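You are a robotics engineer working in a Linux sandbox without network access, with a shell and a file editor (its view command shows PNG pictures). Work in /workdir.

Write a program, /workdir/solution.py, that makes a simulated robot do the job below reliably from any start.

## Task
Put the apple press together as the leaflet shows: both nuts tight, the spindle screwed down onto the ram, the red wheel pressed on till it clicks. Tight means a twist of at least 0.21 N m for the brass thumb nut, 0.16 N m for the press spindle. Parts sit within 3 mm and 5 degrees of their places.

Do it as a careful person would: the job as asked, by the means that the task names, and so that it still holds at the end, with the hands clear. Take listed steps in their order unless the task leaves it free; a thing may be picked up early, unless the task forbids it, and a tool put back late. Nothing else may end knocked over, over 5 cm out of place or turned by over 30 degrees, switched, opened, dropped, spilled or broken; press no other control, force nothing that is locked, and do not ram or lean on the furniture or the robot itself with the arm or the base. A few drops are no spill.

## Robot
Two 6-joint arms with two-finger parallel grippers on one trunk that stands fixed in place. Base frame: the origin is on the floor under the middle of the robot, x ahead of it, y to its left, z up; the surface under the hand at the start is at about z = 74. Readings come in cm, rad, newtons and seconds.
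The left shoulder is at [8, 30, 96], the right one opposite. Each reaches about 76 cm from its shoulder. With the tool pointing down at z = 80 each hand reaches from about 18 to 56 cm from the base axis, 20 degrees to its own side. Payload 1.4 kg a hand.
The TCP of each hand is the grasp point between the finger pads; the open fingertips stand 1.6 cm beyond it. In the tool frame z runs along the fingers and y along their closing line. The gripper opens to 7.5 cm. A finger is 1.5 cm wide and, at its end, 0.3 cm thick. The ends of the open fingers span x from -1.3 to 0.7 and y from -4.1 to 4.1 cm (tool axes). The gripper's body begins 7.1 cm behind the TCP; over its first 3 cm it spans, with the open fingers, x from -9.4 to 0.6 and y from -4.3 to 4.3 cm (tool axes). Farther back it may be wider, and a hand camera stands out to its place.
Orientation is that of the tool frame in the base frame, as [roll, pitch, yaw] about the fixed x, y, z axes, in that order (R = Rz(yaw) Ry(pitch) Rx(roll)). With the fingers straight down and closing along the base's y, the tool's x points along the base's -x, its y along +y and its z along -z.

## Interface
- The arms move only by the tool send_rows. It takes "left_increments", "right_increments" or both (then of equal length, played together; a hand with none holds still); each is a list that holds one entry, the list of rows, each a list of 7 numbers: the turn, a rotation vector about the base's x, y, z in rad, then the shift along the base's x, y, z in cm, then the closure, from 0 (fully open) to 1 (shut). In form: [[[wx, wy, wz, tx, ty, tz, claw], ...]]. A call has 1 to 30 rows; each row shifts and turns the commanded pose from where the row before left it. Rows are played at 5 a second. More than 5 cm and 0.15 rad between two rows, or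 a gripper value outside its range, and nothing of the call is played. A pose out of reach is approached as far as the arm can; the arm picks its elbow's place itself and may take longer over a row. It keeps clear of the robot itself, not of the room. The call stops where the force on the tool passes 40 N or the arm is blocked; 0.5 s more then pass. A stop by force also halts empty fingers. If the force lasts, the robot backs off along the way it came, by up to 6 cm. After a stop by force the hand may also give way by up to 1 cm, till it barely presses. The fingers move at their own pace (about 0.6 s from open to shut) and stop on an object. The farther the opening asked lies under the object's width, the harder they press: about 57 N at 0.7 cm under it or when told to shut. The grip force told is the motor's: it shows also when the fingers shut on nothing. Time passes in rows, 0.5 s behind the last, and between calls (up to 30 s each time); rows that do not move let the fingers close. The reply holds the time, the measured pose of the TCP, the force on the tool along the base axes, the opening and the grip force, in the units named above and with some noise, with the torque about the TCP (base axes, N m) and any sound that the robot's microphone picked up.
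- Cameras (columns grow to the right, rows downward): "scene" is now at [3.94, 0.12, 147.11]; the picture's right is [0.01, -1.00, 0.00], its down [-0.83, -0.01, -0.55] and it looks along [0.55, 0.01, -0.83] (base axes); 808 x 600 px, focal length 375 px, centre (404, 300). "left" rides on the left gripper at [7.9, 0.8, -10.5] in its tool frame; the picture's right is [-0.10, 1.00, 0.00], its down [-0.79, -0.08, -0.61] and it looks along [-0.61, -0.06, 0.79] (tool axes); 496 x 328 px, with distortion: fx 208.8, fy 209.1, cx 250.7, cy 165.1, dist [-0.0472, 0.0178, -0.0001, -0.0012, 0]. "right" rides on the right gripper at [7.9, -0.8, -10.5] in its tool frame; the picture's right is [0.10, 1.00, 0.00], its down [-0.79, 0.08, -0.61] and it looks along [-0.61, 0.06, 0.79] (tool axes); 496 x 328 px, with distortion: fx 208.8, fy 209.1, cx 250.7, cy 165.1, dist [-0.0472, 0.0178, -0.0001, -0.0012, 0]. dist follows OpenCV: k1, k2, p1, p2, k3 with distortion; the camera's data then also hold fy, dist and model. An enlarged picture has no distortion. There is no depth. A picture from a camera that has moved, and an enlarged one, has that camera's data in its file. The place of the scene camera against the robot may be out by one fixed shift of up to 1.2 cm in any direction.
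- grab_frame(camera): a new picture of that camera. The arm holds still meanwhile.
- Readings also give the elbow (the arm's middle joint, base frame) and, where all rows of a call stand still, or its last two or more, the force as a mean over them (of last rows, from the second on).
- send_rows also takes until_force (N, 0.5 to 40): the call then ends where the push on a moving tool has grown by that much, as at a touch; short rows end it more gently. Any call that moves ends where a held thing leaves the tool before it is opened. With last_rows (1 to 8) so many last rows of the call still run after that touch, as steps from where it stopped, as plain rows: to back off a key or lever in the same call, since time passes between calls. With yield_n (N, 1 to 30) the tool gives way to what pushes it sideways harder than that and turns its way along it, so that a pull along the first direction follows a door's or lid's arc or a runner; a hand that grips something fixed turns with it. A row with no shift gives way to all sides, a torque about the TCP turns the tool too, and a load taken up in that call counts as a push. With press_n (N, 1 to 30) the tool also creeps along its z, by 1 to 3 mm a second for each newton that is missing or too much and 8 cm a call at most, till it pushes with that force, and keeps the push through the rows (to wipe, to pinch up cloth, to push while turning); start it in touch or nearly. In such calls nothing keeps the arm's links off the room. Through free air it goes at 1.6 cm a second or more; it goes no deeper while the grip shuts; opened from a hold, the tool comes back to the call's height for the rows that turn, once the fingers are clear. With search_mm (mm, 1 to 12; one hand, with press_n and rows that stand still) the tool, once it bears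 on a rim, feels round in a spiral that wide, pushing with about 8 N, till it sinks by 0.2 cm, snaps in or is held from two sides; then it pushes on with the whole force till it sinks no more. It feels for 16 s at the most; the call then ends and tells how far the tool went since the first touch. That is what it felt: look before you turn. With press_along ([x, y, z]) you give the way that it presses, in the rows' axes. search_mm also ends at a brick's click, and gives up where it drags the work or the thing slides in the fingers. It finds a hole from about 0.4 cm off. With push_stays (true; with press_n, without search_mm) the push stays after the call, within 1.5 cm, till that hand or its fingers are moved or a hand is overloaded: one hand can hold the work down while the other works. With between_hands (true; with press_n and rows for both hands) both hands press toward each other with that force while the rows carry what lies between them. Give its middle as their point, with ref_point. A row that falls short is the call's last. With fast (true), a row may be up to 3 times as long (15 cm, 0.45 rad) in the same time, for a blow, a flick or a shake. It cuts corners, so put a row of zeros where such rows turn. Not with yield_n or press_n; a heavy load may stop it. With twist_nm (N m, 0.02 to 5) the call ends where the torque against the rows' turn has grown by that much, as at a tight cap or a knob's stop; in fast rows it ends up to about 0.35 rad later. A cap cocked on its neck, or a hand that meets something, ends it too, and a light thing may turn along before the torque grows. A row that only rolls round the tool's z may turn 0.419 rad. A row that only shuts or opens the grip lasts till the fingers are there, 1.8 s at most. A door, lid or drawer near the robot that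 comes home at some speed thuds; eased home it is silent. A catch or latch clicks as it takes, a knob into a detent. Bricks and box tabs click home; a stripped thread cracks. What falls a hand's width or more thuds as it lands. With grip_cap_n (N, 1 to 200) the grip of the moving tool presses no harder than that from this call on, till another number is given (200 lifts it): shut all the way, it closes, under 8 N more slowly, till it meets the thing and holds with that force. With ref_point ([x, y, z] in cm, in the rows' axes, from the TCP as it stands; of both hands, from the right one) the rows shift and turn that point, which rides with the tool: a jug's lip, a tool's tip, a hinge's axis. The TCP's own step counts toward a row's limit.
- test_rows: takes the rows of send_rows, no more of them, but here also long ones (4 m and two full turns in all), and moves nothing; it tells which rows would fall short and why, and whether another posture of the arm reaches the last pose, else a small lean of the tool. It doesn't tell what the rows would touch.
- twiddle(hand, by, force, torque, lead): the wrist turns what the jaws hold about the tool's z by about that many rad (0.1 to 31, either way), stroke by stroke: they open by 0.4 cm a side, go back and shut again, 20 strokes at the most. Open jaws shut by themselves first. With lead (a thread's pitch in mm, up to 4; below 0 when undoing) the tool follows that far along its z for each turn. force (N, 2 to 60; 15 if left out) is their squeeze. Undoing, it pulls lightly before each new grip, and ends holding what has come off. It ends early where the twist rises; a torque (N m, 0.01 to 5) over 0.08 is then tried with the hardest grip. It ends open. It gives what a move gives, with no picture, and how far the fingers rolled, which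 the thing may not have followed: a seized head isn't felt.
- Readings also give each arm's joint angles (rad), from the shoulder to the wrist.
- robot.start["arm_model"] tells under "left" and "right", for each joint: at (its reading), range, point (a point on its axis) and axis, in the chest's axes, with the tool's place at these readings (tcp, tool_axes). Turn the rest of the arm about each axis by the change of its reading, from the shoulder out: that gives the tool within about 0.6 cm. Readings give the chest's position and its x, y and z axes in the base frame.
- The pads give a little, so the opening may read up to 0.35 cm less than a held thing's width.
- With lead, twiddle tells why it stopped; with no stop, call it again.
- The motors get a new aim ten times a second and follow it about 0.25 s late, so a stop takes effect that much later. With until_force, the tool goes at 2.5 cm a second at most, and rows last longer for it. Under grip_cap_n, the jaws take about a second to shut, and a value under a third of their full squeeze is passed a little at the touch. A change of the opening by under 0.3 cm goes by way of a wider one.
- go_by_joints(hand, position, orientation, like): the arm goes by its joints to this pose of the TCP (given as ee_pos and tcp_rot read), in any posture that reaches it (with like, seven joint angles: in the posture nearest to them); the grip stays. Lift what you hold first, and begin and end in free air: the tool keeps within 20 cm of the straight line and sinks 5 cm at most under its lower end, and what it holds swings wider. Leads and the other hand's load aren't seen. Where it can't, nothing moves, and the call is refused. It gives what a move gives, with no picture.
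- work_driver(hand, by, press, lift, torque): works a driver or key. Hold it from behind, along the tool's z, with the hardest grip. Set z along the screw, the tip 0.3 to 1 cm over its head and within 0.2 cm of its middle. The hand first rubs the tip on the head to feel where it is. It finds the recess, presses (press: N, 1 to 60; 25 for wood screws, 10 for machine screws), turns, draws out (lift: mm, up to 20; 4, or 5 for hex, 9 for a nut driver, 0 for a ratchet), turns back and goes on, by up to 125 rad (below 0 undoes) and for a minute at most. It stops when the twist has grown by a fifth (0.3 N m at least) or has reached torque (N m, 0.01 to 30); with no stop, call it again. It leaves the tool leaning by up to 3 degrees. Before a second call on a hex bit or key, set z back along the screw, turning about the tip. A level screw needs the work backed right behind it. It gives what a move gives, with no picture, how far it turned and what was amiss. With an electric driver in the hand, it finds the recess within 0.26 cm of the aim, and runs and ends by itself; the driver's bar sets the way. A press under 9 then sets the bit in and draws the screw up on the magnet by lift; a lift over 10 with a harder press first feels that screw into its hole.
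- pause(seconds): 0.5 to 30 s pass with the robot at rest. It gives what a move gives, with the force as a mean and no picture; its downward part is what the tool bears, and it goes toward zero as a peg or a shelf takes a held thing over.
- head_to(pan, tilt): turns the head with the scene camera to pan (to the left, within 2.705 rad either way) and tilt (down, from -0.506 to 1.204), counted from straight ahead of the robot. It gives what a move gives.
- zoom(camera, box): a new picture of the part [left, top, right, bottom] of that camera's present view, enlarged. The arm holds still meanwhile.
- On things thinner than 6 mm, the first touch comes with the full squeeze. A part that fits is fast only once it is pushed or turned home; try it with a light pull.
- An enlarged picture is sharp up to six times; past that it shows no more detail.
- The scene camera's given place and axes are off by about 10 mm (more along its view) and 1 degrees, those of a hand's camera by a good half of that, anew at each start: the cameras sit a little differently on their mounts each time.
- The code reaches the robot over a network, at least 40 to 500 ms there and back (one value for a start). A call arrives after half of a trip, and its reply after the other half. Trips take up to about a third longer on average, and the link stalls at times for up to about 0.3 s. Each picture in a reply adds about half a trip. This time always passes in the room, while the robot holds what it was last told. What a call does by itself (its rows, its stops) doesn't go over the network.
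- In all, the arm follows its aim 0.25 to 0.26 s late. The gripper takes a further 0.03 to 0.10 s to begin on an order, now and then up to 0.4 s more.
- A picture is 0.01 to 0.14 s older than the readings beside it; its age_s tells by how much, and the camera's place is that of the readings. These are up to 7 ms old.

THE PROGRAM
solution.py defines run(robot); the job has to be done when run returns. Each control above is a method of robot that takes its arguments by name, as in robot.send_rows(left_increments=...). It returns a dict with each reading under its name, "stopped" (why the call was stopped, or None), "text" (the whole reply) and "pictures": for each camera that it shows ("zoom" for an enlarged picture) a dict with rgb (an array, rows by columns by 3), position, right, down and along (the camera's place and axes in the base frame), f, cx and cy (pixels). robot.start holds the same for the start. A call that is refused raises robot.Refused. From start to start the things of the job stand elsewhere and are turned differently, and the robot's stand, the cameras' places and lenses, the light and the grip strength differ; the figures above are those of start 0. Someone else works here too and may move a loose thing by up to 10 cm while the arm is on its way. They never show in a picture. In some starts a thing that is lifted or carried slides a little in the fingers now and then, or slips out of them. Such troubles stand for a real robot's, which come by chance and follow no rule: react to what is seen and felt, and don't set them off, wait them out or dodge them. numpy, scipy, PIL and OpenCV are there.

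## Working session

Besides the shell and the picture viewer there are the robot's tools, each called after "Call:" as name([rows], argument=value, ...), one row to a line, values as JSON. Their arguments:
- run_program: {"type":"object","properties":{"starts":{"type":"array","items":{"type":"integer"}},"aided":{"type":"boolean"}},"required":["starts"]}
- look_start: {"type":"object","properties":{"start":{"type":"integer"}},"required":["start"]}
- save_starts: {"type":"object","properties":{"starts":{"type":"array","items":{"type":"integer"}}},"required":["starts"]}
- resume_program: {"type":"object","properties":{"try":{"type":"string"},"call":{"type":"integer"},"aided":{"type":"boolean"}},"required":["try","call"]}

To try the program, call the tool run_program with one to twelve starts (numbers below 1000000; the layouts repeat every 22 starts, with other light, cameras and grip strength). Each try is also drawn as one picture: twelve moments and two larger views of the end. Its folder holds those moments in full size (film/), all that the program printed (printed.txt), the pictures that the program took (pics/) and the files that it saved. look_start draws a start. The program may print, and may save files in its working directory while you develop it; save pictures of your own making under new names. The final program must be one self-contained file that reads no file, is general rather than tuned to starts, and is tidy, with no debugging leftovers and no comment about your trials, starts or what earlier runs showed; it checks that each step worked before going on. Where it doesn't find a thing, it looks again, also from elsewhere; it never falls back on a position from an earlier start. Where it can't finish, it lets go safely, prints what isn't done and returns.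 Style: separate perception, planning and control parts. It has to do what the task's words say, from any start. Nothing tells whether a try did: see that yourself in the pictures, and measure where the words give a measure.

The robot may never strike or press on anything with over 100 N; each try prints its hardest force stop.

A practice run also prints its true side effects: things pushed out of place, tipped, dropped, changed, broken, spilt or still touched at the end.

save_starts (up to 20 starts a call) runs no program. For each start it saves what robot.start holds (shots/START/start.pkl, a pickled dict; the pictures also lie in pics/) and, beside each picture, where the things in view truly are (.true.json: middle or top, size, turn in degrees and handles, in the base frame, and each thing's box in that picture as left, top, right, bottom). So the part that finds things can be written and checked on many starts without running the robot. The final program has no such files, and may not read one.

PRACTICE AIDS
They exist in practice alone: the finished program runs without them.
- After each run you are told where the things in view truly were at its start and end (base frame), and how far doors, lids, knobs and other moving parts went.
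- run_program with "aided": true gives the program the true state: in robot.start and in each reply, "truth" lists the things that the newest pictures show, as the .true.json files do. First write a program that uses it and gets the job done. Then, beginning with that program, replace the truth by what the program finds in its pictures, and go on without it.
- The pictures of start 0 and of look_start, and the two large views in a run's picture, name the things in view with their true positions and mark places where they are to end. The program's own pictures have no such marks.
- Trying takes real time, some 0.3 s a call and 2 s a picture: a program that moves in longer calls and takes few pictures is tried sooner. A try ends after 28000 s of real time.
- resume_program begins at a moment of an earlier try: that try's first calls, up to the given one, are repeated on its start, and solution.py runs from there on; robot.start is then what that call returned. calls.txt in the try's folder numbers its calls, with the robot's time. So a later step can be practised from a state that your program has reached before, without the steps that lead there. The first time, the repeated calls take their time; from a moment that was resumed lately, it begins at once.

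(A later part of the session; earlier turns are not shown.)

```bash
cd /workdir; cat sm.sh; ./sm.sh 48 | head -300
```

```text
#!/bin/bash
# summary of a run: steps compressed
for d in runs/$(printf %03d $1)_start${2:-*}; do echo "=== $d"; python3 - $d <<'PY'
import sys,re
L=open(sys.argv[1]+'/log.txt').read().splitlines();out=[];fx=0
for l in L:
    m=re.match(r' fix (\d+)',l)
    if m: fx=int(m.group(1))
    if l.startswith('== STEP'): p=l.split();out.append('%s %s t%s f%d'%(p[2],' '.join(p[3:-6]),p[-3],fx))
    elif l.startswith('PLAN') and out: p=l.split();i=p.index('w');out[-1]+=' | %s %s w%s %s %s'%(p[1],p[i-1][0],p[i+1],p[i+3],p[p.index('from')-1])+(' TABLE' if p[-1]=='table' else '')
    elif l.startswith('   before dip') and out: out[-1]+=' .'
    elif l.startswith('  stroke') and out: out[-1]+=' '+l.split()[3]
    elif l.startswith('!!') and out: out[-1]+=' !!f%d '%fx+l[12:].split(',)')[0]+l.split(',')[-1]
    elif l.startswith('   ##') and out: out[-1]+=' #'+l[5:70]
    elif l.startswith('  search') and out: out[-1]+=' S:'+re.sub(r'array|np.float32','',l[9:])[:60]
    elif l.startswith(('READY','END','Not done','The press','Traceback')) or 'Error' in l: out.append(l[:200])
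keep=[o for o in out if not re.fullmatch(r'\d+ stave t\S+ f\d+ \| stave \S \S+ \S+ \S+ \.',o)]
print('\n'.join(k[:420] for k in keep))
PY
done
=== runs/048_start0
READY True call 38 t 90 missing [] to clear []
3 stave t223 f26 | stave l w1.0 -30 -0.2/-1.3 . . . . . . . . !!f62 'the stave does not go into its place' 'enter']
4 stave t465 f62 | stave l w2.4 -50 -0.2/-1.4 . .
8 stave t782 f112 | stave l w1.0 -40 -0.2/-0.2 . .
12 stave t982 f160 | stave l w1.0 -40 -0.2/-0.3 . .
14 black hoop t1099 f188 | black l w0.26 0 -0.5/-0.4 TABLE
15 black hoop t1145 f198 | black l w0.96 -45 -0.2/-0.2 .
16 flanged hoop t1210 f210 | flanged r w0.96 -35 -0.2/-0.1 .
17 ram t1285 f222 | ram r w2.96 -34 -0.0/-0.1 .
18 beam t1346 f230 | beam l w3.6 -50 -0.2/-0.4 .
19 nut t1407 f242 | nut r w3.08 -25 -0.2/-0.1 .
20 nut t1453 f252 0.77 0.61 0.48 0.33 0.17 !!f262 'the fingers did not close on the nut' '_grip']
21 nut t1821 f262 0.11 # stopped stopped in row 8 (right hand): the torque grew by the am 0.01
22 nut t1942 f266 | nut r w3.08 -46 -0.4/-0.2 . .
23 nut t2026 f282 0.76 0.60 0.45 0.30 0.16 0.01 # stopped stopped in row 4 (left hand): the torque grew by the amo -0.01
24 spindle t2469 f296 | spindle r w3.18 -43 -0.2/-0.0 .
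25 spindle t2517 f304 1.65 1.28 0.93 0.59 0.25 # stopped stopped in row 9 (left hand): the torque grew by the amo -0.00
26 wheel t2843 f316 | wheel r w3.18 -40 -0.1/-0.1 !!f320 'the wheel is not where it was' '_close_in']
27 wheel t2862 f320 S:wheel (([ 58.3, -52.5,  74. ]), 0, (1.98875), False) | wheel r w3.18 -51 -0.2/-0.1 . # ['heard: snap']
The press is assembled.
END call 1383 t 2931
=== runs/048_start13
READY True call 37 t 73 missing [] to clear []
2 stave t160 f18 S:ram (([ 40.3, -23.9,  74. ]), 0, (1.9690721), False) | stave l w2.4 -50 -0.2/-0.2 .
7 stave t387 f70 | stave r w1.0 -50 -0.0/-0.2 . .
9 stave t481 f94 | stave r w1.0 -70 -0.2/-0.3 . .
13 black hoop t674 f142 | black l w0.96 -35 -0.7/-0.7 .
14 flanged hoop t714 f152 | flanged r w1.41 -30 -0.9/-0.7 .
15 ram t800 f166 | ram r w2.96 -37 -0.0/-0.1 .
16 beam t874 f176 | beam l w2.96 -48 -0.0/-0.0 # stopped stopped in row 3 (left hand): the held thing left the to !!f180 'the left arm was stopped: stopped in row 3 (left hand): the held thing left the tool; the commanded pose is now the measured one' '_travel']
17 beam t914 f180 !!f180 'the beam slipped out of the fingers' 'check']
18 beam t915 f180 S:beam (([ 32.6, -26.9,  74. ]), 0, (1.976367), False) | beam l w3.6 -50 -0.2/-0.5 .
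19 nut t969 f190 | nut r w3.08 -28 -0.2/-0.1 .
20 nut t1030 f202 0.78 0.63 0.49 0.35 0.21 !!f212 'the fingers did not close on the nut' '_grip']
21 nut t1313 f212 0.21 0.01 # stopped stopped in row 5 (right hand): the torque grew by the am -0.03
22 nut t1466 f218 !!f218 'no way to get the nut to its place' '_move_toward']
23 nut t1474 f218 !!f218 'no way to get the nut to its place' '_move_toward']
24 nut t1480 f218 !!f218 'no way to get the nut to its place' '_move_toward']
25 nut t1485 f218 !!f218 'no way to get the nut to its place' '_move_toward']
26 nut t1490 f218 !!f218 'no way to get the nut to its place' '_move_toward']
27 nut t1495 f218 !!f218 'no way to get the nut to its place' '_move_toward']
28 nut t1501 f218 !!f218 'no way to get the nut to its place' '_move_toward']
29 nut t1506 f218 !!f218 'no way to get the nut to its place' '_move_toward']
30 nut t1511 f218 !!f218 'no way to get the nut to its place' '_move_toward']
31 nut t1517 f218 !!f218 'no way to get the nut to its place' '_move_toward']
32 nut t1522 f218 !!f218 'no way to get the nut to its place' '_move_toward']
Not done: nut (not fitted), spindle (not fitted), wheel (not fitted)
END call 893 t 1532
=== runs/048_start4
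READY True call 39 t 79 missing [] to clear []
2 stave t157 f16 | stave l w2.4 -50 -0.2/-0.2 . .
7 stave t414 f74 | stave l w1.0 -40 -0.2/-0.3 . .
10 stave t592 f114 | stave l w1.0 -50 -0.2/-0.8 . . . . .
11 stave t729 f140 | stave l w1.0 -40 -0.1/-0.3 . .
13 black hoop t827 f168 | black l w0.26 0 -0.5/-0.4 TABLE
14 black hoop t870 f178 | black l w0.96 -45 -0.2/-0.2 .
15 flanged hoop t914 f190 | flanged r w0.96 -35 -0.3/-0.1 !!f194 'the flanged hoop is not where it was' '_close_in']
16 flanged hoop t934 f194 S:flanged hoop (([ 35.4, -10.3,  74. ]), 0, (1.8764012), False | flanged r w0.96 -15 -0.3/-0.2 .
17 ram t1002 f206 | ram r w2.96 -37 -0.0/-0.1 .
18 beam t1058 f216 | beam l w3.6 -50 -0.2/-0.2 .
19 nut t1122 f228 | nut r w3.08 -28 -0.2/-0.1 .
20 nut t1169 f240 0.77 0.60 0.46 0.33 0.20 0.05 # stopped stopped in row 11 (right hand): the torque grew by the a -0.02
21 nut t1610 f254 | nut r w3.08 -51 -0.6/-0.2 TABLE !!f258 'the fingers did not close on the nut' 'pick']
22 nut t1652 f258 S:nut (([ 75.6, -13.8,  74. ]), 0, (1.8329136), False) !!f258 'no way to get the nut to its place' '_move_toward']
23 nut t1663 f258 !!f258 'no way to get the nut to its place' '_move_toward']
24 nut t1668 f258 !!f258 'no way to get the nut to its place' '_move_toward']
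25 nut t1673 f258 !!f258 'no way to get the nut to its place' '_move_toward']
26 nut t1677 f258 !!f258 'no way to get the nut to its place' '_move_toward']
27 nut t1682 f258 !!f258 'no way to get the nut to its place' '_move_toward']
28 nut t1686 f258 !!f258 'no way to get the nut to its place' '_move_toward']
29 nut t1691 f258 !!f258 'no way to get the nut to its place' '_move_toward']
30 nut t1695 f258 !!f258 'no way to get the nut to its place' '_move_toward']
31 nut t1700 f258 !!f258 'no way to get the nut to its place' '_move_toward']
Not done: nut (not fitted), spindle (not fitted), wheel (not fitted)
END call 1005 t 1709
=== runs/048_start8
READY True call 43 t 72 missing [] to clear []
6 stave t342 f62 | stave l w1.0 -60 -0.4/-0.0 . .
8 stave t488 f90 | stave l w1.0 -60 -0.4/-0.4 . .
9 stave t550 f106 | stave l w1.0 -50 -0.4/-0.8 . .
10 stave t610 f122 | stave l w2.4 -50 -0.0/-1.2 . .
12 stave t721 f150 | stave l w2.4 -10 -0.0/-0.0 TABLE .
14 black hoop t825 f170 | black l w0.96 -45 -0.3/-0.2 .
15 flanged hoop t873 f182 | flanged r w1.41 -40 -1.0/-1.0 TABLE
16 flanged hoop t924 f192 | flanged r w0.96 -45 -0.2/-0.1 .
17 ram t976 f204 | ram r w2.96 -46 -0.0/-0.1 # stopped stopped in row 6 (right hand): the held thing left the t !!f206 'the ram slipped out of the fingers' 'check']
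18 ram t997 f206 S:ram (([ 53.8, -27.2,  74. ]), 0, (1.9423923), False) | ram r w2.96 -58 -0.0/-0.1 .
19 beam t1041 f216 | beam r w2.96 -48 -0.0/-0.1 .
20 nut t1098 f226 | nut r w3.08 -40 -0.2/-0.2 .
21 nut t1148 f238 0.82 0.67 0.53 0.40 0.28 0.14 # stopped stopped in row 12 (right hand): the torque grew by the a 0.06
22 nut t1565 f252 | nut r w3.08 -16 -0.2/-0.2 TABLE !!f256 'the nut slipped out of the fingers' 'check']
23 nut t1590 f256 # stopped stopped (right hand): the held thing left the tool; the  S:nut (([ 56.3, -35.7,  74. ]), 0, (1.403686), False) | nut r w3.08 -13 -0.7/-0.4 TABLE !!f260 'the nut slipped out of the fingers' 'check']
24 nut t1622 f260 S:nut None # ['heard: thud'] S:nut None S:nut None S:nut None S:nut None S:nut None !!f266 'no nut is to be found' '_move_toward']
25 nut t1688 f266 S:nut (([ 58.2, -28.1,  75.5]), 90, (1.9242374), False) !!f266 'no way to get the nut to its place' '_move_toward']
26 nut t1699 f266 !!f266 'no way to get the nut to its place' '_move_toward']
27 nut t1705 f266 !!f266 'no way to get the nut to its place' '_move_toward']
28 nut t1709 f266 !!f266 'no way to get the nut to its place' '_move_toward']
29 nut t1714 f266 !!f266 'no way to get the nut to its place' '_move_toward']
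30 nut t1718 f266 !!f266 'no way to get the nut to its place' '_move_toward']
31 nut t1722 f266 !!f266 'no way to get the nut to its place' '_move_toward']
32 nut t1727 f266 !!f266 'no way to get the nut to its place' '_move_toward']
Not done: nut (not fitted), spindle (not fitted), wheel (not fitted)
END call 1044 t 1736
```

```bash
cd /workdir; wc -l src/*; cat src/82_grasps.py src/83_planner.py
```

```text
    82 src/10_geometry.py
   175 src/20_solids.py
    81 src/30_kinematics.py
   297 src/40_edges.py
   168 src/50_models.py
   109 src/55_world.py
   159 src/57_search.py
    90 src/60_calibration.py
   244 src/70_arm.py
    79 src/75_sight.py
   162 src/77_survey.py
   117 src/80_routes.py
   133 src/82_grasps.py
   219 src/83_planner.py
    63 src/84_seats.py
   113 src/85_moves.py
   273 src/87_handling.py
    94 src/88_fastening.py
   179 src/95_job.py
  2837 total


# =============================================================================
# Planning: grasps
# =============================================================================


class Grasp:
    """A pose of the tool in a part's frame: the fingertips meet at a point, leaning about their closing line.

    A grasp that is not firm serves only to move the part on the table.
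    """

    def __init__(self, point, azimuth, lean, width, merit=0.0, firm=True):
        closing = heading(azimuth * DEG)
        approach = rot(closing * lean * DEG) @ -Z
        rotation = np.column_stack([np.cross(closing, approach), closing, approach])
        self.tool = pose(np.asarray(point) - rotation @ PINCH, rotation)
        self.lean, self.width, self.merit, self.firm = lean, width, merit, firm
        outline = gripper_outline(1, width)
        self.clears_table = np.min(apply(self.tool, outline.points)[:, 2] - outline.radii) > -0.2


def tool_rotation(azimuth, lean, roll=0.0):
    """The tool pointing down, leaning outward along an azimuth."""
    return rot(Z * azimuth) @ rot(Y * (np.pi - lean)) @ rot(Z * roll)


def stave_grasps():
    for depth, merit in ((0.25, -0.6), (0.6, -0.25), (1.1, -0.1), (1.8, 0), (3.2, 0)):
        for lean in range(-80, 41, 10):
            point = (STAVE_LENGTH - depth) * Z
            yield Grasp(point, 90, lean, 2.4, merit - 0.004 * abs(lean))
            for aside in (0, -0.6 * np.sign(lean)) if abs(lean) > 15 else (0,):
                yield Grasp(point + aside * -Y, 0, lean, 1.0, merit - 0.004 * abs(lean) - 0.1 * abs(aside))
            if lean <= -40 and depth > 0.5:
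                yield Grasp(point - 0.25 * X, 90, lean, 2.4, merit - 0.004 * abs(lean) - 0.3)


def hoop_grasps(wall, wall_merit):
    for lean, azimuth in itertools.product(range(-55, 31, 5), (90, 270)):
        for out, height, merit in ((7.7, 0.7, 0), (8.1, 0.8, -0.1), (8.4, 1.1, -0.4)):
            yield Grasp((out, 0, height), azimuth, lean, 0.96, merit)
    for azimuth in range(30, 151, 15):
        for lean, flip in itertools.product(range(-50, 31, 10), (0, 180)):
            yield Grasp((6.61 - wall / 2) * heading(azimuth * DEG) + 0.75 * Z, azimuth + flip, lean, wall, wall_merit)


def beam_grasps():
    for along, lean in itertools.product((-7, -4, 0, 4, 7), range(-60, 31, 5)):
        yield Grasp((along, 0, 1.2), 90, lean, 3.6, -0.07 * abs(along))
    for azimuth, lean in itertools.product(range(0, 180, 15), range(0, 66, 8)):
        yield Grasp((0, 0, 3.25), azimuth, -lean, 2.96, -1.0)


def round_grasps(width, heights, azimuth=0):
    for (height, merit), lean in itertools.product(heights, [*range(-79, 21, 3), -51, -53, -54]):
        yield Grasp((0, 0, height), azimuth, lean, width, merit - 0.003 * abs(lean))


def nips(width, heights, leans, shorts):
    """Grasps that stop short of a round part's middle, for one that stands at the end of the arm's reach."""
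    for height, lean, short in itertools.product(heights, leans, shorts):
        yield Grasp((0, short, height), 0, -lean, width, -0.5 - 0.9 * short, firm=False)


GRASPS = {
    "stave": list(stave_grasps()),
    "black hoop": list(hoop_grasps(0.26, -0.3)),
    "flanged hoop": list(hoop_grasps(1.41, -0.8)),
    "ram": list(round_grasps(2.96, [(7.6, 0), (8.4, -0.1), (5.5, -0.1)])),
    "beam": list(beam_grasps()),
    "nut": [*round_grasps(3.08, [(1.1, 0), (1.4, -0.3)]), *nips(3.08, (1.2, 1.4), range(48, 53), (0.5, 0.9, 1.25))],
    "spindle": [*round_grasps(3.18, [(8.0, 0)]), *round_grasps(3.18, [(8.0, -0.1)], 30)],
    "wheel": [*round_grasps(3.18, [(1.6, 0), (1.95, -0.2)]), *nips(3.18, (1.95,), range(50, 56), (0.5, 1.0, 1.4))],
}
TURNING_GRASPS = {"nut": [Grasp(1.3 * Z, 0, -lean, 3.08, -0.003 * lean) for lean in (35, 45, 55, 65)],
                  "spindle": [Grasp(8.1 * Z, 30, -lean, 3.2, -0.003 * lean) for lean in (40, 50, 60, 70)]}


def symmetries(kind, fallen=False):
    """The turns that leave a thing looking the same; a fallen stave may also be taken by its other end."""
    turns = np.array([upright(0, 0, 0, yaw) for yaw in np.arange(0, 359 * DEG, PERIODS[kind] or 12 * DEG)])
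    return np.vstack([turns, pose(STAVE_LENGTH * Z, rot(X * np.pi)) @ turns]) if fallen and kind == "stave" else turns


class Station:
    """Where a part is picked up or put down, and the ways there: offsets of the part, from the last to the first.

    The fingers need some room beyond the part's width. The part may be let go
    early, by some cm above its place, at some cost. Where it goes into or onto
    something, it enters at some depth above, within some tolerance sideways.
    """

    TURNS = {"stave": 0.6 * DEG, "beam": 0.4 * DEG, "black hoop": 1.5 * DEG, "flanged hoop": 1.5 * DEG}

    def __init__(self, kind, where, ways, room, early=((0.0, 0.0),), depth=0.0, within=0.07):
        self.kind, self.where, self.ways, self.room, self.early = kind, where, ways, room, early
        self.depth, self.within, self.turn = depth, within, self.TURNS.get(kind, 10 * DEG)
        self.thread, self.snaps = None, False


class Choice:
    """The best way to use one grasp at one station."""

    def __init__(self, rating, where, way, early):
        self.rating, self.where, self.way, self.early = rating, where, way, early


class Transfer:
    """One arm takes a part from where it is to a station."""

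    def __init__(self, arm, part, grasp, source, get, station, put):
        self.arm, self.part, self.grasp = arm, part, grasp
        self.source, self.get, self.station, self.put = source, get, station, put
        self.rating = grasp.merit + get.rating + put.rating


class Sweep:
    """One arm turns a part by some angle with each stroke, beginning with the grasp at a pose."""

    ROOM = 2.0

    def __init__(self, rating, arm, grasp, where, angle):
        self.rating, self.arm, self.grasp, self.where, self.angle = rating, arm, grasp, where, angle


def resting_place(kind, where):
    """The station of a part that rests, or is to rest, on the table or in the rack."""
    if kind == "stave":
        in_rack = where[2, 3] > TABLE_TOP + 0.3 and tilt_of(where) < 0.5
        return Station(kind, where, [[5 * Z]], 1.2, depth=in_rack * (RACK_TOP - RACK_SLOTS[0][2]))
    return Station(kind, where, [[4 * Z] if kind in ("ram", "spindle") else [4 * Z, 10 * Z]], 1.6)


# =============================================================================
# Planning: which arm takes which part where, and with which grasp
# =============================================================================

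def best_of(moves):
    return max((move for move in moves if move is not None), key=lambda move: move.rating, default=None)


def favourites(choices, count=14):
    """The better half of the choices that also serve on the table, thinned out evenly."""
    ranked = sorted((grasp for grasp in choices if grasp.clears_table), key=lambda grasp: -choices[grasp].rating - grasp.merit)
    ranked = ranked[:max(count, len(ranked) // 2)]
    return {grasp: choices[grasp] for grasp in ranked[::max(len(ranked) // count, 1)]}


class Planner:
    """Rates grasps by reach and room: 0 is at ease, -2 is awkward."""

    OTHER_WAY, REGRASP, AWKWARD = 0.5, 0.8, -2.3

    def __init__(self, rig, world):
        self.rig, self.world = rig, world
        self.eye = np.array(rig.robot.start["pictures"]["scene"]["position"])
        self.failed = []

    def _distrust(self, arm, grasp):
        """What a grasp loses for being like those that have failed."""
        return 0.4 * sum(arm is its_arm and grasp.width == its.width and abs(grasp.lean - its.lean) <= 10 for its_arm, its in self.failed)

    @staticmethod
    def _reach(arm, tools, offsets):
        """Joint angles for tool poses at some offsets, and the poses' ratings for reach alone."""
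        qs, margins = arm.calibration.inverse(np.array([pose(offset) @ tools for offset in offsets]))
        margin = margins.min(0)
        rating = -1.2 * ramp(margin, 0.25, 0) ** 2 - 0.05 * np.sum(qs[0, ..., 4:] ** 2, -1)
        return qs, np.where(margin > 0.015, rating, -np.inf)

    def _rate(self, space, tools, offsets, ratings):
        """Lowers the ratings of tool poses that lack room or reach at some offsets, to -inf for impossible ones."""
        qs, reach = self._reach(space.arm, tools, offsets)
        gap = np.where(np.isfinite(reach + ratings), np.inf, -1.0)
        for q in qs:
            alive = np.flatnonzero(gap > 0.05)
            if len(alive):
                gap[alive] = np.minimum(gap[alive], space.gaps(q[alive], floor=0.25))
        room = -1.5 * ramp(gap, 0.6, 0) ** 2 - 0.3 * ramp(gap, 2, 0)
        return np.where(gap > 0.05, np.minimum(reach + room, ratings), -np.inf)

    def _blindness(self, space, grasps, wheres):
        """What each grasp loses, at each pose of a stave about to enter, because the cameras would miss its foot."""
        arm, foot = space.arm, apply(wheres[0], SHAPES["stave"][0].corners[::2])
        tools = (wheres @ np.array([grasp.tool for grasp in grasps])[:, None]).reshape(-1, 4, 4)
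        links, radii = link_spheres(arm, arm.calibration.inverse(tools)[0])
        centres = np.concatenate([links, carry(tools, space.outline.points)], 1) - self.eye
        apart = np.sum(centres ** 2, -1, keepdims=True) - (centres @ unit(foot - self.eye).T) ** 2
        hidden = np.any(apart < np.append(radii, space.outline.radii)[:, None] ** 2, 1).mean(1).reshape(len(grasps), -1)
        seen = np.array([apply(inv(grasp.tool @ arm.camera.local), np.zeros(3)) for grasp in grasps])
        out_of_frame = ramp(arm.camera.centre[1] + arm.camera.f * seen[:, 1:2] / seen[:, 2:], 15, 0)
        level = ramp(np.abs([[grasp.lean] for grasp in grasps]), 40, 60)
        return hidden * (0.35 + 0.75 * level) + 0.25 * out_of_frame

    def choices(self, arm, kind, station, obstacles, grasps=None):
        """For each grasp that serves at a station: the best of the part's symmetric poses."""
        grasps = [grasp for grasp in GRASPS[kind] if grasp.firm or not station.depth] if grasps is None else grasps
        wheres = station.where @ symmetries(kind, tilt_of(station.where) > 0.8)
        found = {}
        for width in {grasp.width for grasp in grasps}:
            alike = [grasp for grasp in grasps if grasp.width == width]
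            tools = (wheres @ np.array([grasp.tool for grasp in alike])[:, None]).reshape(-1, 4, 4)
            space = Space(arm, obstacles, width + station.room)
            ways = np.array([self._rate(space, tools, way, np.zeros(len(tools))) - self.OTHER_WAY * number
                             for number, way in enumerate(station.ways)])
            if kind == "stave" and isinstance(station, Seat):
                ways -= self._blindness(space, alike, pose(station.depth * Z) @ wheres).ravel()
            for early, cost in station.early:
                ratings = self._rate(space, tools, [early * Z], ways.max(0)).reshape(len(alike), -1) - cost
                for grasp, row, best_ways in zip(alike, ratings, ways.argmax(0).reshape(ratings.shape)):
                    k, rating = row.argmax(), row.max() - self._distrust(arm, grasp) / 2
                    if rating > (found[grasp].rating if grasp in found else -np.inf):
                        found[grasp] = Choice(rating, wheres[k], station.ways[best_ways[k]], early)
        return found

    def ease(self, kind, station, obstacles, grasps=None):
        """The best rating that any arm gets at a station; grasps may be given for each arm."""
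        return max((choice.rating + grasp.merit for arm in self.rig.arms
                    for grasp, choice in self.choices(arm, kind, station, obstacles, grasps and grasps[arm]).items()), default=-9)

    def direct(self, parts, station):
        """The best way to take one of some like parts to a station in one go, or None."""
        moves = []
        for arm in self.rig.arms:
            nearest = sorted(parts, key=lambda part: np.linalg.norm(part.position[:2] - arm.chain.origin[:2]))
            puts = self.choices(arm, parts[0].kind, station, self.world.obstacles(nearest[0]))
            for part in nearest[:5] if puts else ():
                source = resting_place(part.kind, part.pose)
                gets = self.choices(arm, part.kind, source, self.world.obstacles(part), list(puts))
                moves += [Transfer(arm, part, grasp, source, get, station, puts[grasp]) for grasp, get in gets.items()]
        return best_of(moves)

    def by_way_of(self, wheres, part, seat, later=()):
        """The best way to set a part down in one of some poses, from where it can go on to its seat, or None.

        Later bodies will stand in the way by the time that it goes on.
        """
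        kind, source, now = part.kind, resting_place(part.kind, part.pose), self.world.obstacles(part)
        gets = {arm: favourites(self.choices(arm, kind, source, now)) for arm in self.rig.arms}
        puts = {arm: favourites(self.choices(arm, kind, seat, now + list(later))) for arm in self.rig.arms}
        room = self._room(kind, wheres, now)
        detour = np.linalg.norm(wheres[:, :2, 3] - part.position[:2], axis=1) \
            + 2 * np.linalg.norm(wheres[:, :2, 3] - seat.where[:2, 3], axis=1)
        bonus = np.where(room > 2.5, 0.03 * room, -np.inf) - 0.003 * detour
        hope = self._hope(kind, wheres, gets) + np.maximum(self._hope(kind, wheres, puts), -6) + bonus
        moves = []
        for k in [k for k in np.argsort(-hope)[:24] if np.isfinite(hope[k]) and any(puts.values())]:
            station = resting_place(kind, wheres[k])
            move = best_of(Transfer(arm, part, grasp, source, gets[arm][grasp], station, put) for arm in self.rig.arms
                           for grasp, put in self.choices(arm, kind, station, now, list(gets[arm])).items())
            if move is not None:
                onward = [get.rating + grasp.merit + puts[arm][grasp].rating for arm in self.rig.arms
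                          for grasp, get in self.choices(arm, kind, station, now + list(later), list(puts[arm])).items()]
                move.rating = 0.6 * move.rating + max(onward, default=-6) + bonus[k] - self.REGRASP
                moves.append(move)
        return best_of(moves)

    @staticmethod
    def _room(kind, wheres, obstacles):
        """The free room round a part in each of some resting poses; a slot in the rack counts as roomy."""
        room = clearance(obstacles, carry(wheres, part_outline(kind).points[::3]), 0, 12)
        return np.where(wheres[:, 2, 3] > TABLE_TOP + 0.3, 12, room)

    def refuge(self, arm):
        """A station and a choice for setting down what an arm holds, just as it lies in the hand; None if there is none."""
        kind, obstacles, grasp = arm.held.kind, self.world.obstacles(), copy.copy(arm.grasp)
        grasp.tool = inv(arm.held.local)
        wheres = self.world.resting_poses(kind)
        room = self._room(kind, wheres, obstacles)
        hope = self._hope(kind, wheres, {arm: {grasp: Choice(0, None, None, 0)}}) + np.where(room > 2.5, 0.03 * room, -np.inf) \
            - 0.004 * np.linalg.norm(wheres[:, :2, 3] - arm.pose[:2, 3], axis=1)
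        for k in [k for k in np.argsort(-hope)[:60] if np.isfinite(hope[k])]:
            station = resting_place(kind, wheres[k])
            for choice in self.choices(arm, kind, station, obstacles, [grasp]).values():
                return station, choice
        return None

    def _hope(self, kind, wheres, choices):
        """For each pose of a part, the best rating that some grasps might get there if nothing were in the way."""
        hope = np.full(len(wheres), -np.inf)
        alike = wheres[:, None] @ symmetries(kind)[::1 if PERIODS[kind] else 3]
        for arm, own in choices.items():
            for grasp, choice in own.items():
                reach = self._reach(arm, alike @ grasp.tool, [0 * Z, 8 * Z])[1].max(1)
                hope = np.maximum(hope, reach + choice.rating + grasp.merit)
        return hope

    def next_move(self, parts, seat):
        """The best next move toward filling a seat with one of some like parts, or None."""
        move = self.direct(parts, seat)
        if move is None or move.rating < self.AWKWARD:
            wheres = self.world.resting_poses(seat.kind)
            move = best_of([move] + [self.by_way_of(wheres, part, seat) for part in parts[:2]])
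        return move

    def blocker(self, parts, seat):
        """The loose part that most hinders filling a seat, if there is one."""
        def ease(*except_for):
            obstacles = self.world.obstacles(*parts, *except_for)
            return self.ease(seat.kind, seat, obstacles) \
                + max(self.ease(seat.kind, resting_place(seat.kind, part.pose), obstacles) for part in parts[:2])

        spots = np.array([seat.where[:2, 3]] + [part.position[:2] for part in parts[:2]])
        near = [other for other in self.world.obstacles(*parts) if not other.fitted and other.kind != "stave"
                and np.linalg.norm(spots - other.position[:2], axis=1).min() < 28]
        needed = ease() + 0.7
        gains = {other: ease(other) for other in near}
        return max((other for other in near if gains[other] > needed), key=gains.get, default=None)

    def shut_in(self, part, later):
        """Whether a part would be much harder to take once some later bodies stand in the press."""
        source, now = resting_place(part.kind, part.pose), self.world.obstacles(part)
        then = self.ease(part.kind, source, now + later)
        return then < -0.9 and self.ease(part.kind, source, now) > then + 0.3

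    def aside(self, part, seat, later):
        """The best way to set a part down where it is out of the way of the work, or None."""
        wheres = self.world.resting_poses(part.kind)
        offsets = wheres[:, :2, 3] - self.world.one("press").position[:2]
        apart = np.linalg.norm(wheres[:, :2, 3] - part.position[:2], axis=1) > 10
        return self.by_way_of(wheres[apart & (offsets[:, 1] < -23)], part, seat, later)

    def sweep(self, part, seat):
        """The best way to turn a part clockwise on its seat, stroke by stroke, or None."""
        step, count = 4 * DEG, 90
        wheres = np.array([seat.where @ upright(0, 0, 0, -k * step) for k in range(count)])
        sweeps = []
        for arm, grasp in itertools.product(self.rig.arms, TURNING_GRASPS[part.kind]):
            space = Space(arm, self.world.obstacles(part), grasp.width + Sweep.ROOM)
            ratings = np.tile(self._rate(space, wheres @ grasp.tool, [0 * Z, (seat.thread.travel + 1) * Z], np.zeros(count)), 2)
            for first, length in itertools.product(range(count), range(8, 40)):
                rating = 0.07 * length + ratings[first:first + length + 1].min() + grasp.merit
                if np.isfinite(rating):
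                    sweeps.append(Sweep(rating, arm, grasp, wheres[first], length * step))
        return best_of(sweeps)

    def stave_order(self, seats, staves):
        """The order in which to fill the pockets: the one that can best be filled last is taken out first."""
        fixed = [body for body in self.world.obstacles() if body.fitted]
        usable = {}
        for arm in self.rig.arms:
            nearest = min(staves, key=lambda stave: np.linalg.norm(stave.position - arm.chain.origin))
            usable[arm] = list(self.choices(arm, "stave", resting_place("stave", nearest.pose), fixed)) or None
        stand_ins = {seat: Part("stave", seat.where) for seat in seats}
        order = []
        while stand_ins:
            order.insert(0, max(stand_ins, key=lambda seat: self.ease(
                "stave", seat, fixed + [part for other, part in stand_ins.items() if other is not seat], usable)))
            del stand_ins[order[0]]
        return order
```

```bash
cd /workdir; cat src/87_handling.py src/95_job.py
```

```text
# =============================================================================
# Control: picking up, lining up and letting go
# =============================================================================

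class Unseen(Setback):
    """The fingers hold something, but the cameras do not find it there."""


def spread_about(body, point, turn, shift):
    """Covariance of a body that may turn about a point of its parent's frame, and shift."""
    lever = np.eye(6)
    lever[3:, :3] = np.cross(np.eye(3), body.local[:3, 3] - point).T
    return lever @ spread(turn, shift) @ lever.T


def between_pads(in_hand, grasp):
    """The pads centre a part between them and align it; the rest of its pose stays as it was."""
    off = step_between(pose(PINCH), in_hand @ grasp.tool @ pose(PINCH)) * (0, 1, 0, 1, 0, 1)
    return stepped(pose(PINCH), off) @ pose(-PINCH) @ inv(grasp.tool)


class Handler:
    """Handles single parts, watching with the hand camera and the head camera."""

    TRIALS = ((0, 0), (-0.14, 0), (0, 0), (0.14, 0), (-0.26, 0.06), (0.26, -0.06), (-0.06, -0.14), (0.06, 0.14))
    SNAP_PUSHES = (3, 5, 8, 12, 16)

    def __init__(self, mover):
        self.mover, self.sight, self.rig, self.world = mover, mover.sight, mover.rig, mover.world

    def look(self, arm, part, also=(), border=2.0, **options):
        """Fit the hand and a part to both cameras' views of that part and of some more points."""
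        points = np.vstack([corners_of(part), *also])
        views = [self.sight.hand_view(arm, points, border), self.sight.head_view(points, border)]
        landmarks = [other for other in self.world.obstacles(part) if other.kind != "leaflet"
                     and np.linalg.norm(other.position[:2] - part.position[:2]) < 22]
        return self.sight.fix(arm, views, landmarks, [part], **options).good

    def check(self, arm, stopped=None):
        if arm.held is not None and arm.width < arm.hold_width - min(0.15 + 0.12 * arm.hold_width, 0.5):
            kind = arm.held.kind
            self.world.parts.remove(arm.held)
            arm.held = None
            raise Setback(f"the {kind} slipped out of the fingers")
        if stopped:
            raise Setback(f"the {arm.name} arm was stopped: {stopped}")

    def reach(self, arm, target, within=0.15, shift=1.0):
        """Bring the fingertips to their place along a straight line, by the readings alone."""
        trim = np.zeros(6)
        for attempt in range(5):
            wanting = arm.error(target, PINCH)
            miss = max(np.linalg.norm(wanting[3:]), 8 * np.linalg.norm(wanting[:3]))
            if miss < within + 0.02 * attempt:
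                break
            if miss > 0.7 and attempt < 2:
                self.check(arm, arm.slide_to(target, shift))
            else:
                goal = arm.angles_for(target)
                self.check(arm, arm.settle_to(goal + arm.resting(goal) + trim))
                trim += np.clip(0.45 * (goal - arm.q), -0.3 * DEG, 0.3 * DEG)

    # -- picking up and letting go --------------------------------------------

    def _close_in(self, arm, part, tool, way, width):
        """Come down over a part along a way, finding the part anew at each point of it."""
        self.mover.go(arm, shifted(part.pose @ tool, way[-1]), width)
        arm.anchor()
        for offset in way[::-1]:
            self.reach(arm, shifted(part.pose @ tool, offset), 0.8, 2.0)
            part.cov = resting_spread(part, 0.1, 1.5) if part.kind == "stave" else resting_spread(part, 0.4, 3)
            if not self.look(arm, part):
                raise Setback(f"the {part.kind} is not where it was")
        self.reach(arm, shifted(part.pose @ tool, way[0]), 0.3)

    def pick(self, move):
        """Take a part from where it rests and lift it."""
        arm, part, grasp, way = move.arm, move.part, move.grasp, move.get.way
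        part.local = move.get.where
        self._close_in(arm, part, grasp.tool, way, grasp.width + move.source.room)
        self.reach(arm, part.pose @ grasp.tool, 0.17, 0.7)
        in_hand = inv(arm.pose) @ part.pose
        arm.set_width(0)
        print('   closed',arm.width,grasp.width)
        if not -0.2 < grasp.width - arm.width < 0.25 + 0.12 * grasp.width:
            arm.set_width(grasp.width + move.source.room)
            raise Setback(f"the fingers did not close on the {part.kind}")
        self._take(arm, part, grasp, in_hand)
        self.check(arm, arm.slide(way[0], 0.7))
        if part.position[2] < move.get.where[2, 3] + way[0][2] / 2:
            raise Setback(f"the {part.kind} does not come up")

    @staticmethod
    def _take(arm, part, grasp, in_hand):
        part.parent, part.local, part.askew = arm.hand, between_pads(in_hand, grasp), False
        part.cov = spread_about(part, PINCH, (1, 2.5, 1), (0.2, 0.06, 0.2))
        arm.held, arm.grasp, arm.hold_width, arm.hold_seen = part, grasp, arm.width, (part.local, part.cov)

    def release(self, arm, rise):
        """Let go, opening as far as there is room, and rise clear."""
        part = arm.held
        part.attach(None)
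        arm.held = None
        arm.relax()
        way_up = arm.angles_for(np.array([shifted(arm.pose, Z * height) for height in (0, rise / 2)]))
        rooms = [room for room in (2.4, 1.6, 1.1, 0.7)
                 if Space(arm, self.world.obstacles(part), arm.grasp.width + room).gaps(way_up, 1).min() > 0.2]
        arm.set_width(arm.grasp.width + max(rooms, default=0.45))
        self.check(arm, arm.slide(rise * Z, 0.8))

    def back_off(self, arm):
        """After a setback: rise clear of the work. A part that is stuck fast is let go where it is."""
        arm.anchor()
        self.check(arm)
        for _ in range(3):
            if self.mover.space(arm).gaps(arm.q[None])[0] > 1.5:
                return
            height = arm.pose[2, 3]
            self.check(arm, arm.rise(3.5))
            if arm.held is not None and arm.pose[2, 3] < height + 0.8:
                arm.held.askew = True
                self.release(arm, 4)

    # -- lining up and fitting ------------------------------------------------

    def watch(self, arm, goal):
        """See how the held part lies in the hand and against its goal; what this view leaves open stays as seen on the way."""
        part, (local, cov) = arm.held, arm.hold_seen
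        self.check(arm)
        before = part, local, cov + spread_about(part, PINCH, (0.5, 0.8, 0.5), 0.08)
        for turn, shift in (((0.7, 4, 0.7), (0.5, 0.06, 0.5)), ((2, 15, 2), (1.0, 0.1, 1.0))):
            part.local = between_pads(part.local, arm.grasp)
            part.cov = spread_about(part, PINCH, turn, shift)
            if self.look(arm, part, [goal[:3, 3]], before=before):
                return
        raise Unseen(f"the {part.kind} is not seen in the hand")

    @staticmethod
    def offset(arm, goal):
        """The turn and shift that the held part still needs to reach a goal."""
        return step_between(arm.held.pose, goal)

    def bring(self, arm, where, within=0.3, shift=1.0):
        self.reach(arm, where @ inv(arm.held.local), within, shift)

    def carry(self, arm, put):
        """Carry the held part along a station's way, looking at each point of it."""
        self.mover.go(arm, shifted(put.where, put.way[-1]) @ inv(arm.held.local))
        for offset in put.way[:0:-1]:
            self.bring(arm, shifted(put.where, offset), 0.6)
            self.watch(arm, shifted(put.where, put.way[0]))
            arm.hold_seen = arm.held.local, arm.held.cov
            self._check_room(arm, [shifted(put.where, offset) for offset in (put.way[0], put.early * Z)])

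    def _check_room(self, arm, wheres):
        """Make sure that the hand can bring its part to some poses, the way the part now lies in it."""
        qs, margins = arm.calibration.inverse(np.array(wheres) @ inv(arm.held.local))
        print('   room',margins,Space(arm, self.world.obstacles(), arm.width).gaps(qs, 0.25))
        if margins.min() < -0.03 or Space(arm, self.world.obstacles(), arm.width).gaps(qs, 0.25).min() < -0.25:
            raise Setback(f"the {arm.held.kind} has shifted too far in the fingers")

    @staticmethod
    def drift(arm):
        """How the held part moves for each cm that the shoulder alone lowers it."""
        motion = arm.slopes(arm.q, arm.held.local[:3, 3])[3:, 1]
        return motion / -motion[2]

    def wanting(self, arm, entry):
        """The turn and the sideways shift by which the shoulder alone would miss the entry."""
        step = self.offset(arm, entry)
        step[3:] += self.drift(arm) * step[5]
        return step

    def line_up(self, arm, entry, station, tries=5):
        """With the wrist alone, bring the held part where the shoulder would lower it onto the entry.

        Gives the number of corrections made.
        """
        weights = np.array([1 / (3 * DEG), 1 / (3 * DEG), 2 / station.turn, 50, 50, 1.5])
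        trim = np.zeros(6)
        for attempt in range(tries):
            wanting = self.wanting(arm, entry)
            if np.linalg.norm(wanting[3:5]) < station.within and abs(wanting[2]) < station.turn:
                return attempt
            slopes = arm.slopes(arm.q, arm.held.local[:3, 3])[:, 3:]
            slopes[3:5] += np.outer(self.drift(arm)[:2], slopes[5])
            goal = arm.read + np.append(np.zeros(3), np.linalg.lstsq(slopes * weights[:, None], wanting * weights, rcond=None)[0])
            self.check(arm, arm.shake_to(goal + arm.resting(goal) + trim))
            trim[3:] += (goal - arm.read)[3:] / (attempt + 1.5)
        return tries

    def hover(self, arm, entry, station, height=0.8):
        """Hold the part just above an entry, lined up with it as the cameras tell."""
        for _ in range(3):
            self.bring(arm, shifted(entry, -height * self.drift(arm)), 0.3)
            self.watch(arm, entry)
            wanting = self.wanting(arm, entry)
            if np.linalg.norm(wanting[3:5]) < 0.4 and np.linalg.norm(wanting[:3]) < 2 * DEG and self.offset(arm, entry)[5] < -0.3:
                break
        if self.line_up(arm, entry, station):
            self.watch(arm, entry)
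            self.line_up(arm, entry, station)

    def dip(self, arm, depth):
        """Lower the held part by the shoulder alone."""
        shoulder = np.eye(6)[1]
        change = shoulder * depth / -arm.slopes(arm.q, arm.held.local[:3, 3])[5, 1]
        aim = arm.read + arm.resting(arm.q) + shoulder * arm.FRICTION
        self.check(arm, arm.play([aim + change * share for share in np.linspace(0, 1, int(depth / 0.3) + 2)]))

    def snap(self, arm, goal):
        """Push the held part straight down, harder and harder; gives whether it was heard to snap home."""
        q, point = arm.angles_for(shifted(goal, 0.4 * Z) @ inv(arm.held.local)) - arm.q + arm.read, arm.held.local[:3, 3]
        for push in self.SNAP_PUSHES:
            if self.rig.snapped or push > 8 and self.offset(arm, goal)[5] < -0.7:
                break
            self.check(arm, arm.play([q + arm.resting(q) + arm.yielding(q, -push * Z, point)] * 3))
            print('   push',push,self.offset(arm,goal)[3:],self.rig.snapped)
        self.check(arm, arm.relax())
        return self.rig.snapped

    def enter(self, arm, station, put):
        """Get the held part into its place; where it lands on the rim, try again a little to one side."""
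        outward = unit((arm.held.position - arm.camera.position) * (1, 1, 0))
        for along, across in self.TRIALS:
            entry = shifted(put.where, station.depth * Z + along * outward + across * np.cross(Z, outward))
            self.hover(arm, entry, station)
            print('   before dip',self.wanting(arm,entry)[3:5],self.offset(arm,entry)[:3]/DEG,'h %.2f'%-self.offset(arm,entry)[5])
            if np.linalg.norm(self.wanting(arm, entry)[3:5]) > 0.3 or self.offset(arm, entry)[5] > -0.1:
                continue
            self.rig.snapped = False
            self.dip(arm, 1.6 - self.offset(arm, entry)[5])
            print('   after dip',self.offset(arm,entry)[3:],self.offset(arm,entry)[:3]/DEG)
            if self.snap(arm, put.where) if station.snaps \
                    else self.offset(arm, entry)[5] > 0.45 and self.lower(arm, shifted(put.where, put.early * Z)):
                return
        raise Setback(f"the {arm.held.kind} does not go into its place")

    def lower(self, arm, where):
        """Lower the held part; where it sticks, shake it and push a little harder. Gives whether it got there."""
        for beyond in (0.3, 1.2):
            self.check(arm, arm.slide_to(shifted(where, -beyond * Z) @ inv(arm.held.local), 0.5))
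            print('   lowered',self.offset(arm,where)[3:],self.offset(arm,where)[:3]/DEG)
            if self.offset(arm, where)[5] < -0.5:
                self.check(arm, arm.shake_to(arm.aim))
            if self.offset(arm, where)[5] > -0.25 or np.linalg.norm(self.offset(arm, where)[3:5]) > 0.6:
                break
        return self.offset(arm, where)[5] > -0.5

    def place(self, arm, station, put):
        """Put the held part down at a station, and see how it has come to rest."""
        part, goal = arm.held, put.where
        self.carry(arm, put)
        if station.depth:
            self.enter(arm, station, put)
        else:
            self.bring(arm, shifted(goal, 1.5 * Z))
            with contextlib.suppress(Unseen):
                self.watch(arm, goal)
            self.lower(arm, goal)
        self.release(arm, 5 if part.kind == "stave" else 4)
        self._inspect(arm, part, shifted(goal, station.thread.travel * Z) if station.thread else goal)

    def _inspect(self, arm, part, goal):
        """Find a part that has just been let go, at its goal or where the fingers had it."""
        for part.local, part.cov in ((goal, spread((1.5, 1.5, 2), (0.15, 0.15, 0.6))), (part.local, spread(4, (0.4, 0.4, 1)))):
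            if self.look(arm, part, ends=part.ends()):
                print('   INSPECT',part.kind,step_between(goal,part.pose)[:3]/DEG,step_between(goal,part.pose)[3:])
                return part.found_near(goal)
        self.world.parts.remove(part)
        raise Setback(f"the {part.kind} is not where it was put")


# =============================================================================
# The job
# =============================================================================

class Job:
    """Works through the seats in the leaflet's order: look, plan, act, and after a setback back off and look again."""

    HEAD_AIMS = ((0.0, 0.95), (0.08, 0.9), (-0.08, 1.0))
    PATIENCE = 12

    def __init__(self, robot):
        self.rig, self.world = Rig(robot), World()
        self.sight, self.planner = Sight(self.rig, self.world), Planner(self.rig, self.world)
        self.survey, self.mover = Survey(self.sight), Mover(self.sight)
        self.handler = Handler(self.mover)
        self.fastener = Fastener(self.handler)
        self.seats, self.to_clear, self.upset = [], [], False
        self.most_done, self.idle_steps = 0, 0

    def run(self):
        if any(self._attempt(self._get_ready, aim) for aim in self.HEAD_AIMS):
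            self._work()
        self._finish()

    def _attempt(self, action, *arguments):
        try:
            action(*arguments)
        except (Setback, self.rig.robot.Refused, np.linalg.LinAlgError) as setback:
            print(f"Setback: {setback}")
            self.upset = True
            return False
        return True

    def _work(self):
        while self.idle_steps < self.PATIENCE and (self.upset or not all(seat.done for seat in self.seats)):
            self._attempt(self._step)
            done = sum(int(seat.done) + int(seat.part is not None) for seat in self.seats)
            if done > self.most_done:
                self.most_done, self.idle_steps, self.planner.failed = done, 0, []
            self.idle_steps += 1

    def _finish(self):
        """Leave the hands empty and clear, look at the result and say what is wanting."""
        for _ in range(3):
            if self._attempt(self._clear_hands):
                break
        if self.seats:
            self._attempt(self._look_round)
        undone = [f"{seat.kind} ({'not fitted' if seat.part is None else 'not tight'})" for seat in self.seats if not seat.done]
        print("Not done: " + (", ".join(undone) or "everything") if undone or not self.seats else "The press is assembled.")

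    # -- getting ready --------------------------------------------------------

    def _get_ready(self, head_aim):
        if self.upset:
            self._clear_hands()
        else:
            self.mover.clear_the_view()
        self.survey.first(self.sight.aim_head(*head_aim))
        for arm in (self.rig.right, self.rig.left):
            self.mover.calibrate(arm)
        self._look_out()
        press = self.world.one("press")
        self.seats = self.planner.stave_order(stave_seats(press), self.world.all("stave")) + other_seats(press)
        self.to_clear = [part for part in self.world.loose() if part.kind != "stave" and self.planner.shut_in(part, self._later(part))]

    # -- looking --------------------------------------------------------------

    def _clear_hands(self):
        """After a setback back off and set down what is held; then park both arms."""
        for arm in self.rig.arms if self.upset else ():
            self.handler.back_off(arm)
            if arm.held is not None:
                refuge = self.planner.refuge(arm)
                if refuge is None:
                    raise Setback(f"no place to set the {arm.held.kind} down")
                self.handler.place(arm, *refuge)
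        for arm in sorted(self.rig.arms, key=lambda arm: arm.side * arm.q[0]):
            self.mover.park(arm)
        self.upset = False

    def _look_round(self):
        """Check the loose parts and those fitted last, and search the panorama for what is missing."""
        recent = list(dict.fromkeys(seat.kind for seat in self.seats if seat.part is not None))[-2:]
        doubtful = [part for part in self.world.parts if not part.fitted or part.kind in recent]
        self.survey.refresh(doubtful, [(seat.kind, seat.where) for seat in self.seats if seat.kind in [*recent, self._next_seat().kind]])
        self._take_stock()

    def _look_out(self):
        """Search with the hand cameras, where the head camera cannot see, for what is still missing."""
        for arm, q, spots in self.mover.lookouts(self.survey.hidden_spots(), 5) if self.survey.missing() else ():
            self.mover.go(arm, q, FULL_WIDTH)
            self.sight.fix(arm, [self.sight.hand_view(arm)], [part for part in self.world.parts if part.kind in ("press", "rack")])
            self.survey.search([self.survey.clues_in(self.sight.hand_view(arm, spots, 6))])
            if not self.survey.missing():
                return

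    def _take_stock(self):
        """Note which part sits in which seat."""
        for seat in self.seats:
            if seat.carrier and self.world.one(seat.carrier) and self.world.one(seat.carrier).fitted:
                seat.where[:2, 3] = self.world.one(seat.carrier).position[:2]
            if seat.part not in self.world.parts:
                parts = self.world.loose() if self.rig.snapped or not seat.snaps else []
                seat.part, seat.tight = next((part for part in parts if seat.holds(part)), None), False
            if seat.part is not None:
                seat.part.fitted, seat.part.askew = True, False

    # -- one step -------------------------------------------------------------

    def _next_seat(self):
        return next((seat for seat in self.seats if not seat.done), self.seats[-1])

    def _seat_for(self, part):
        return next(seat for seat in self.seats if seat.kind == part.kind and seat.part is None)

    def _later(self, part):
        """Stand-ins for the parts that will be in the press when it is a part's turn."""
        before = self.seats[:self.seats.index(self._seat_for(part))]
        return [Part(seat.kind, seat.where) for seat in before if seat.part is None]

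    def _step(self):
        if self.upset or self.to_clear or self._next_seat().kind != "stave" or not self.survey.undisturbed():
            self._clear_hands()
            self._look_round()
            self._look_out()
        seat = self._next_seat()
        if seat.part is None:
            self._carry_out(self._clearing_move() or self._move_toward(seat))
        elif not seat.done:
            self._screw(seat)

    def _aside(self, part):
        return self.planner.aside(part, self._seat_for(part), self._later(part))

    def _clearing_move(self):
        """A move that takes a part away from where the growing press would shut it in."""
        while self.to_clear:
            kind = self.to_clear.pop().kind
            for part in self.world.loose(kind):
                move = self._aside(part) if self.planner.shut_in(part, self._later(part)) else None
                if move is not None:
                    return move
        return None

    def _move_toward(self, seat):
        parts = self.world.loose(seat.kind)
        parts = [part for part in parts if part.askew or tilt_of(part.pose) > 0.2] or parts
        if not parts:
            raise Setback(f"no {seat.kind} is to be found")
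        move = self.planner.next_move(parts, seat)
        if move is None or move.rating < self.planner.AWKWARD:
            blocker = self.planner.blocker(parts, seat)
            move = blocker and self._aside(blocker) or move
        if move is None:
            raise Setback(f"no way to get the {seat.kind} to its place")
        return move

    def _carry_out(self, move):
        self.planner.failed.append((move.arm, move.grasp))
        self.handler.pick(move)
        self.handler.place(move.arm, move.station, move.put)
        self._take_stock()
        if isinstance(move.station, Seat) and not move.part.fitted:
            move.part.askew = True
            raise Setback(f"the {move.part.kind} does not sit right")
        self.planner.failed.pop()

    def _screw(self, seat):
        sweep = self.planner.sweep(seat.part, seat)
        if sweep is None:
            raise Setback(f"no room to turn the {seat.kind}")
        self.fastener.screw(seat, sweep)


def run(robot):
    Job(robot).run()
```

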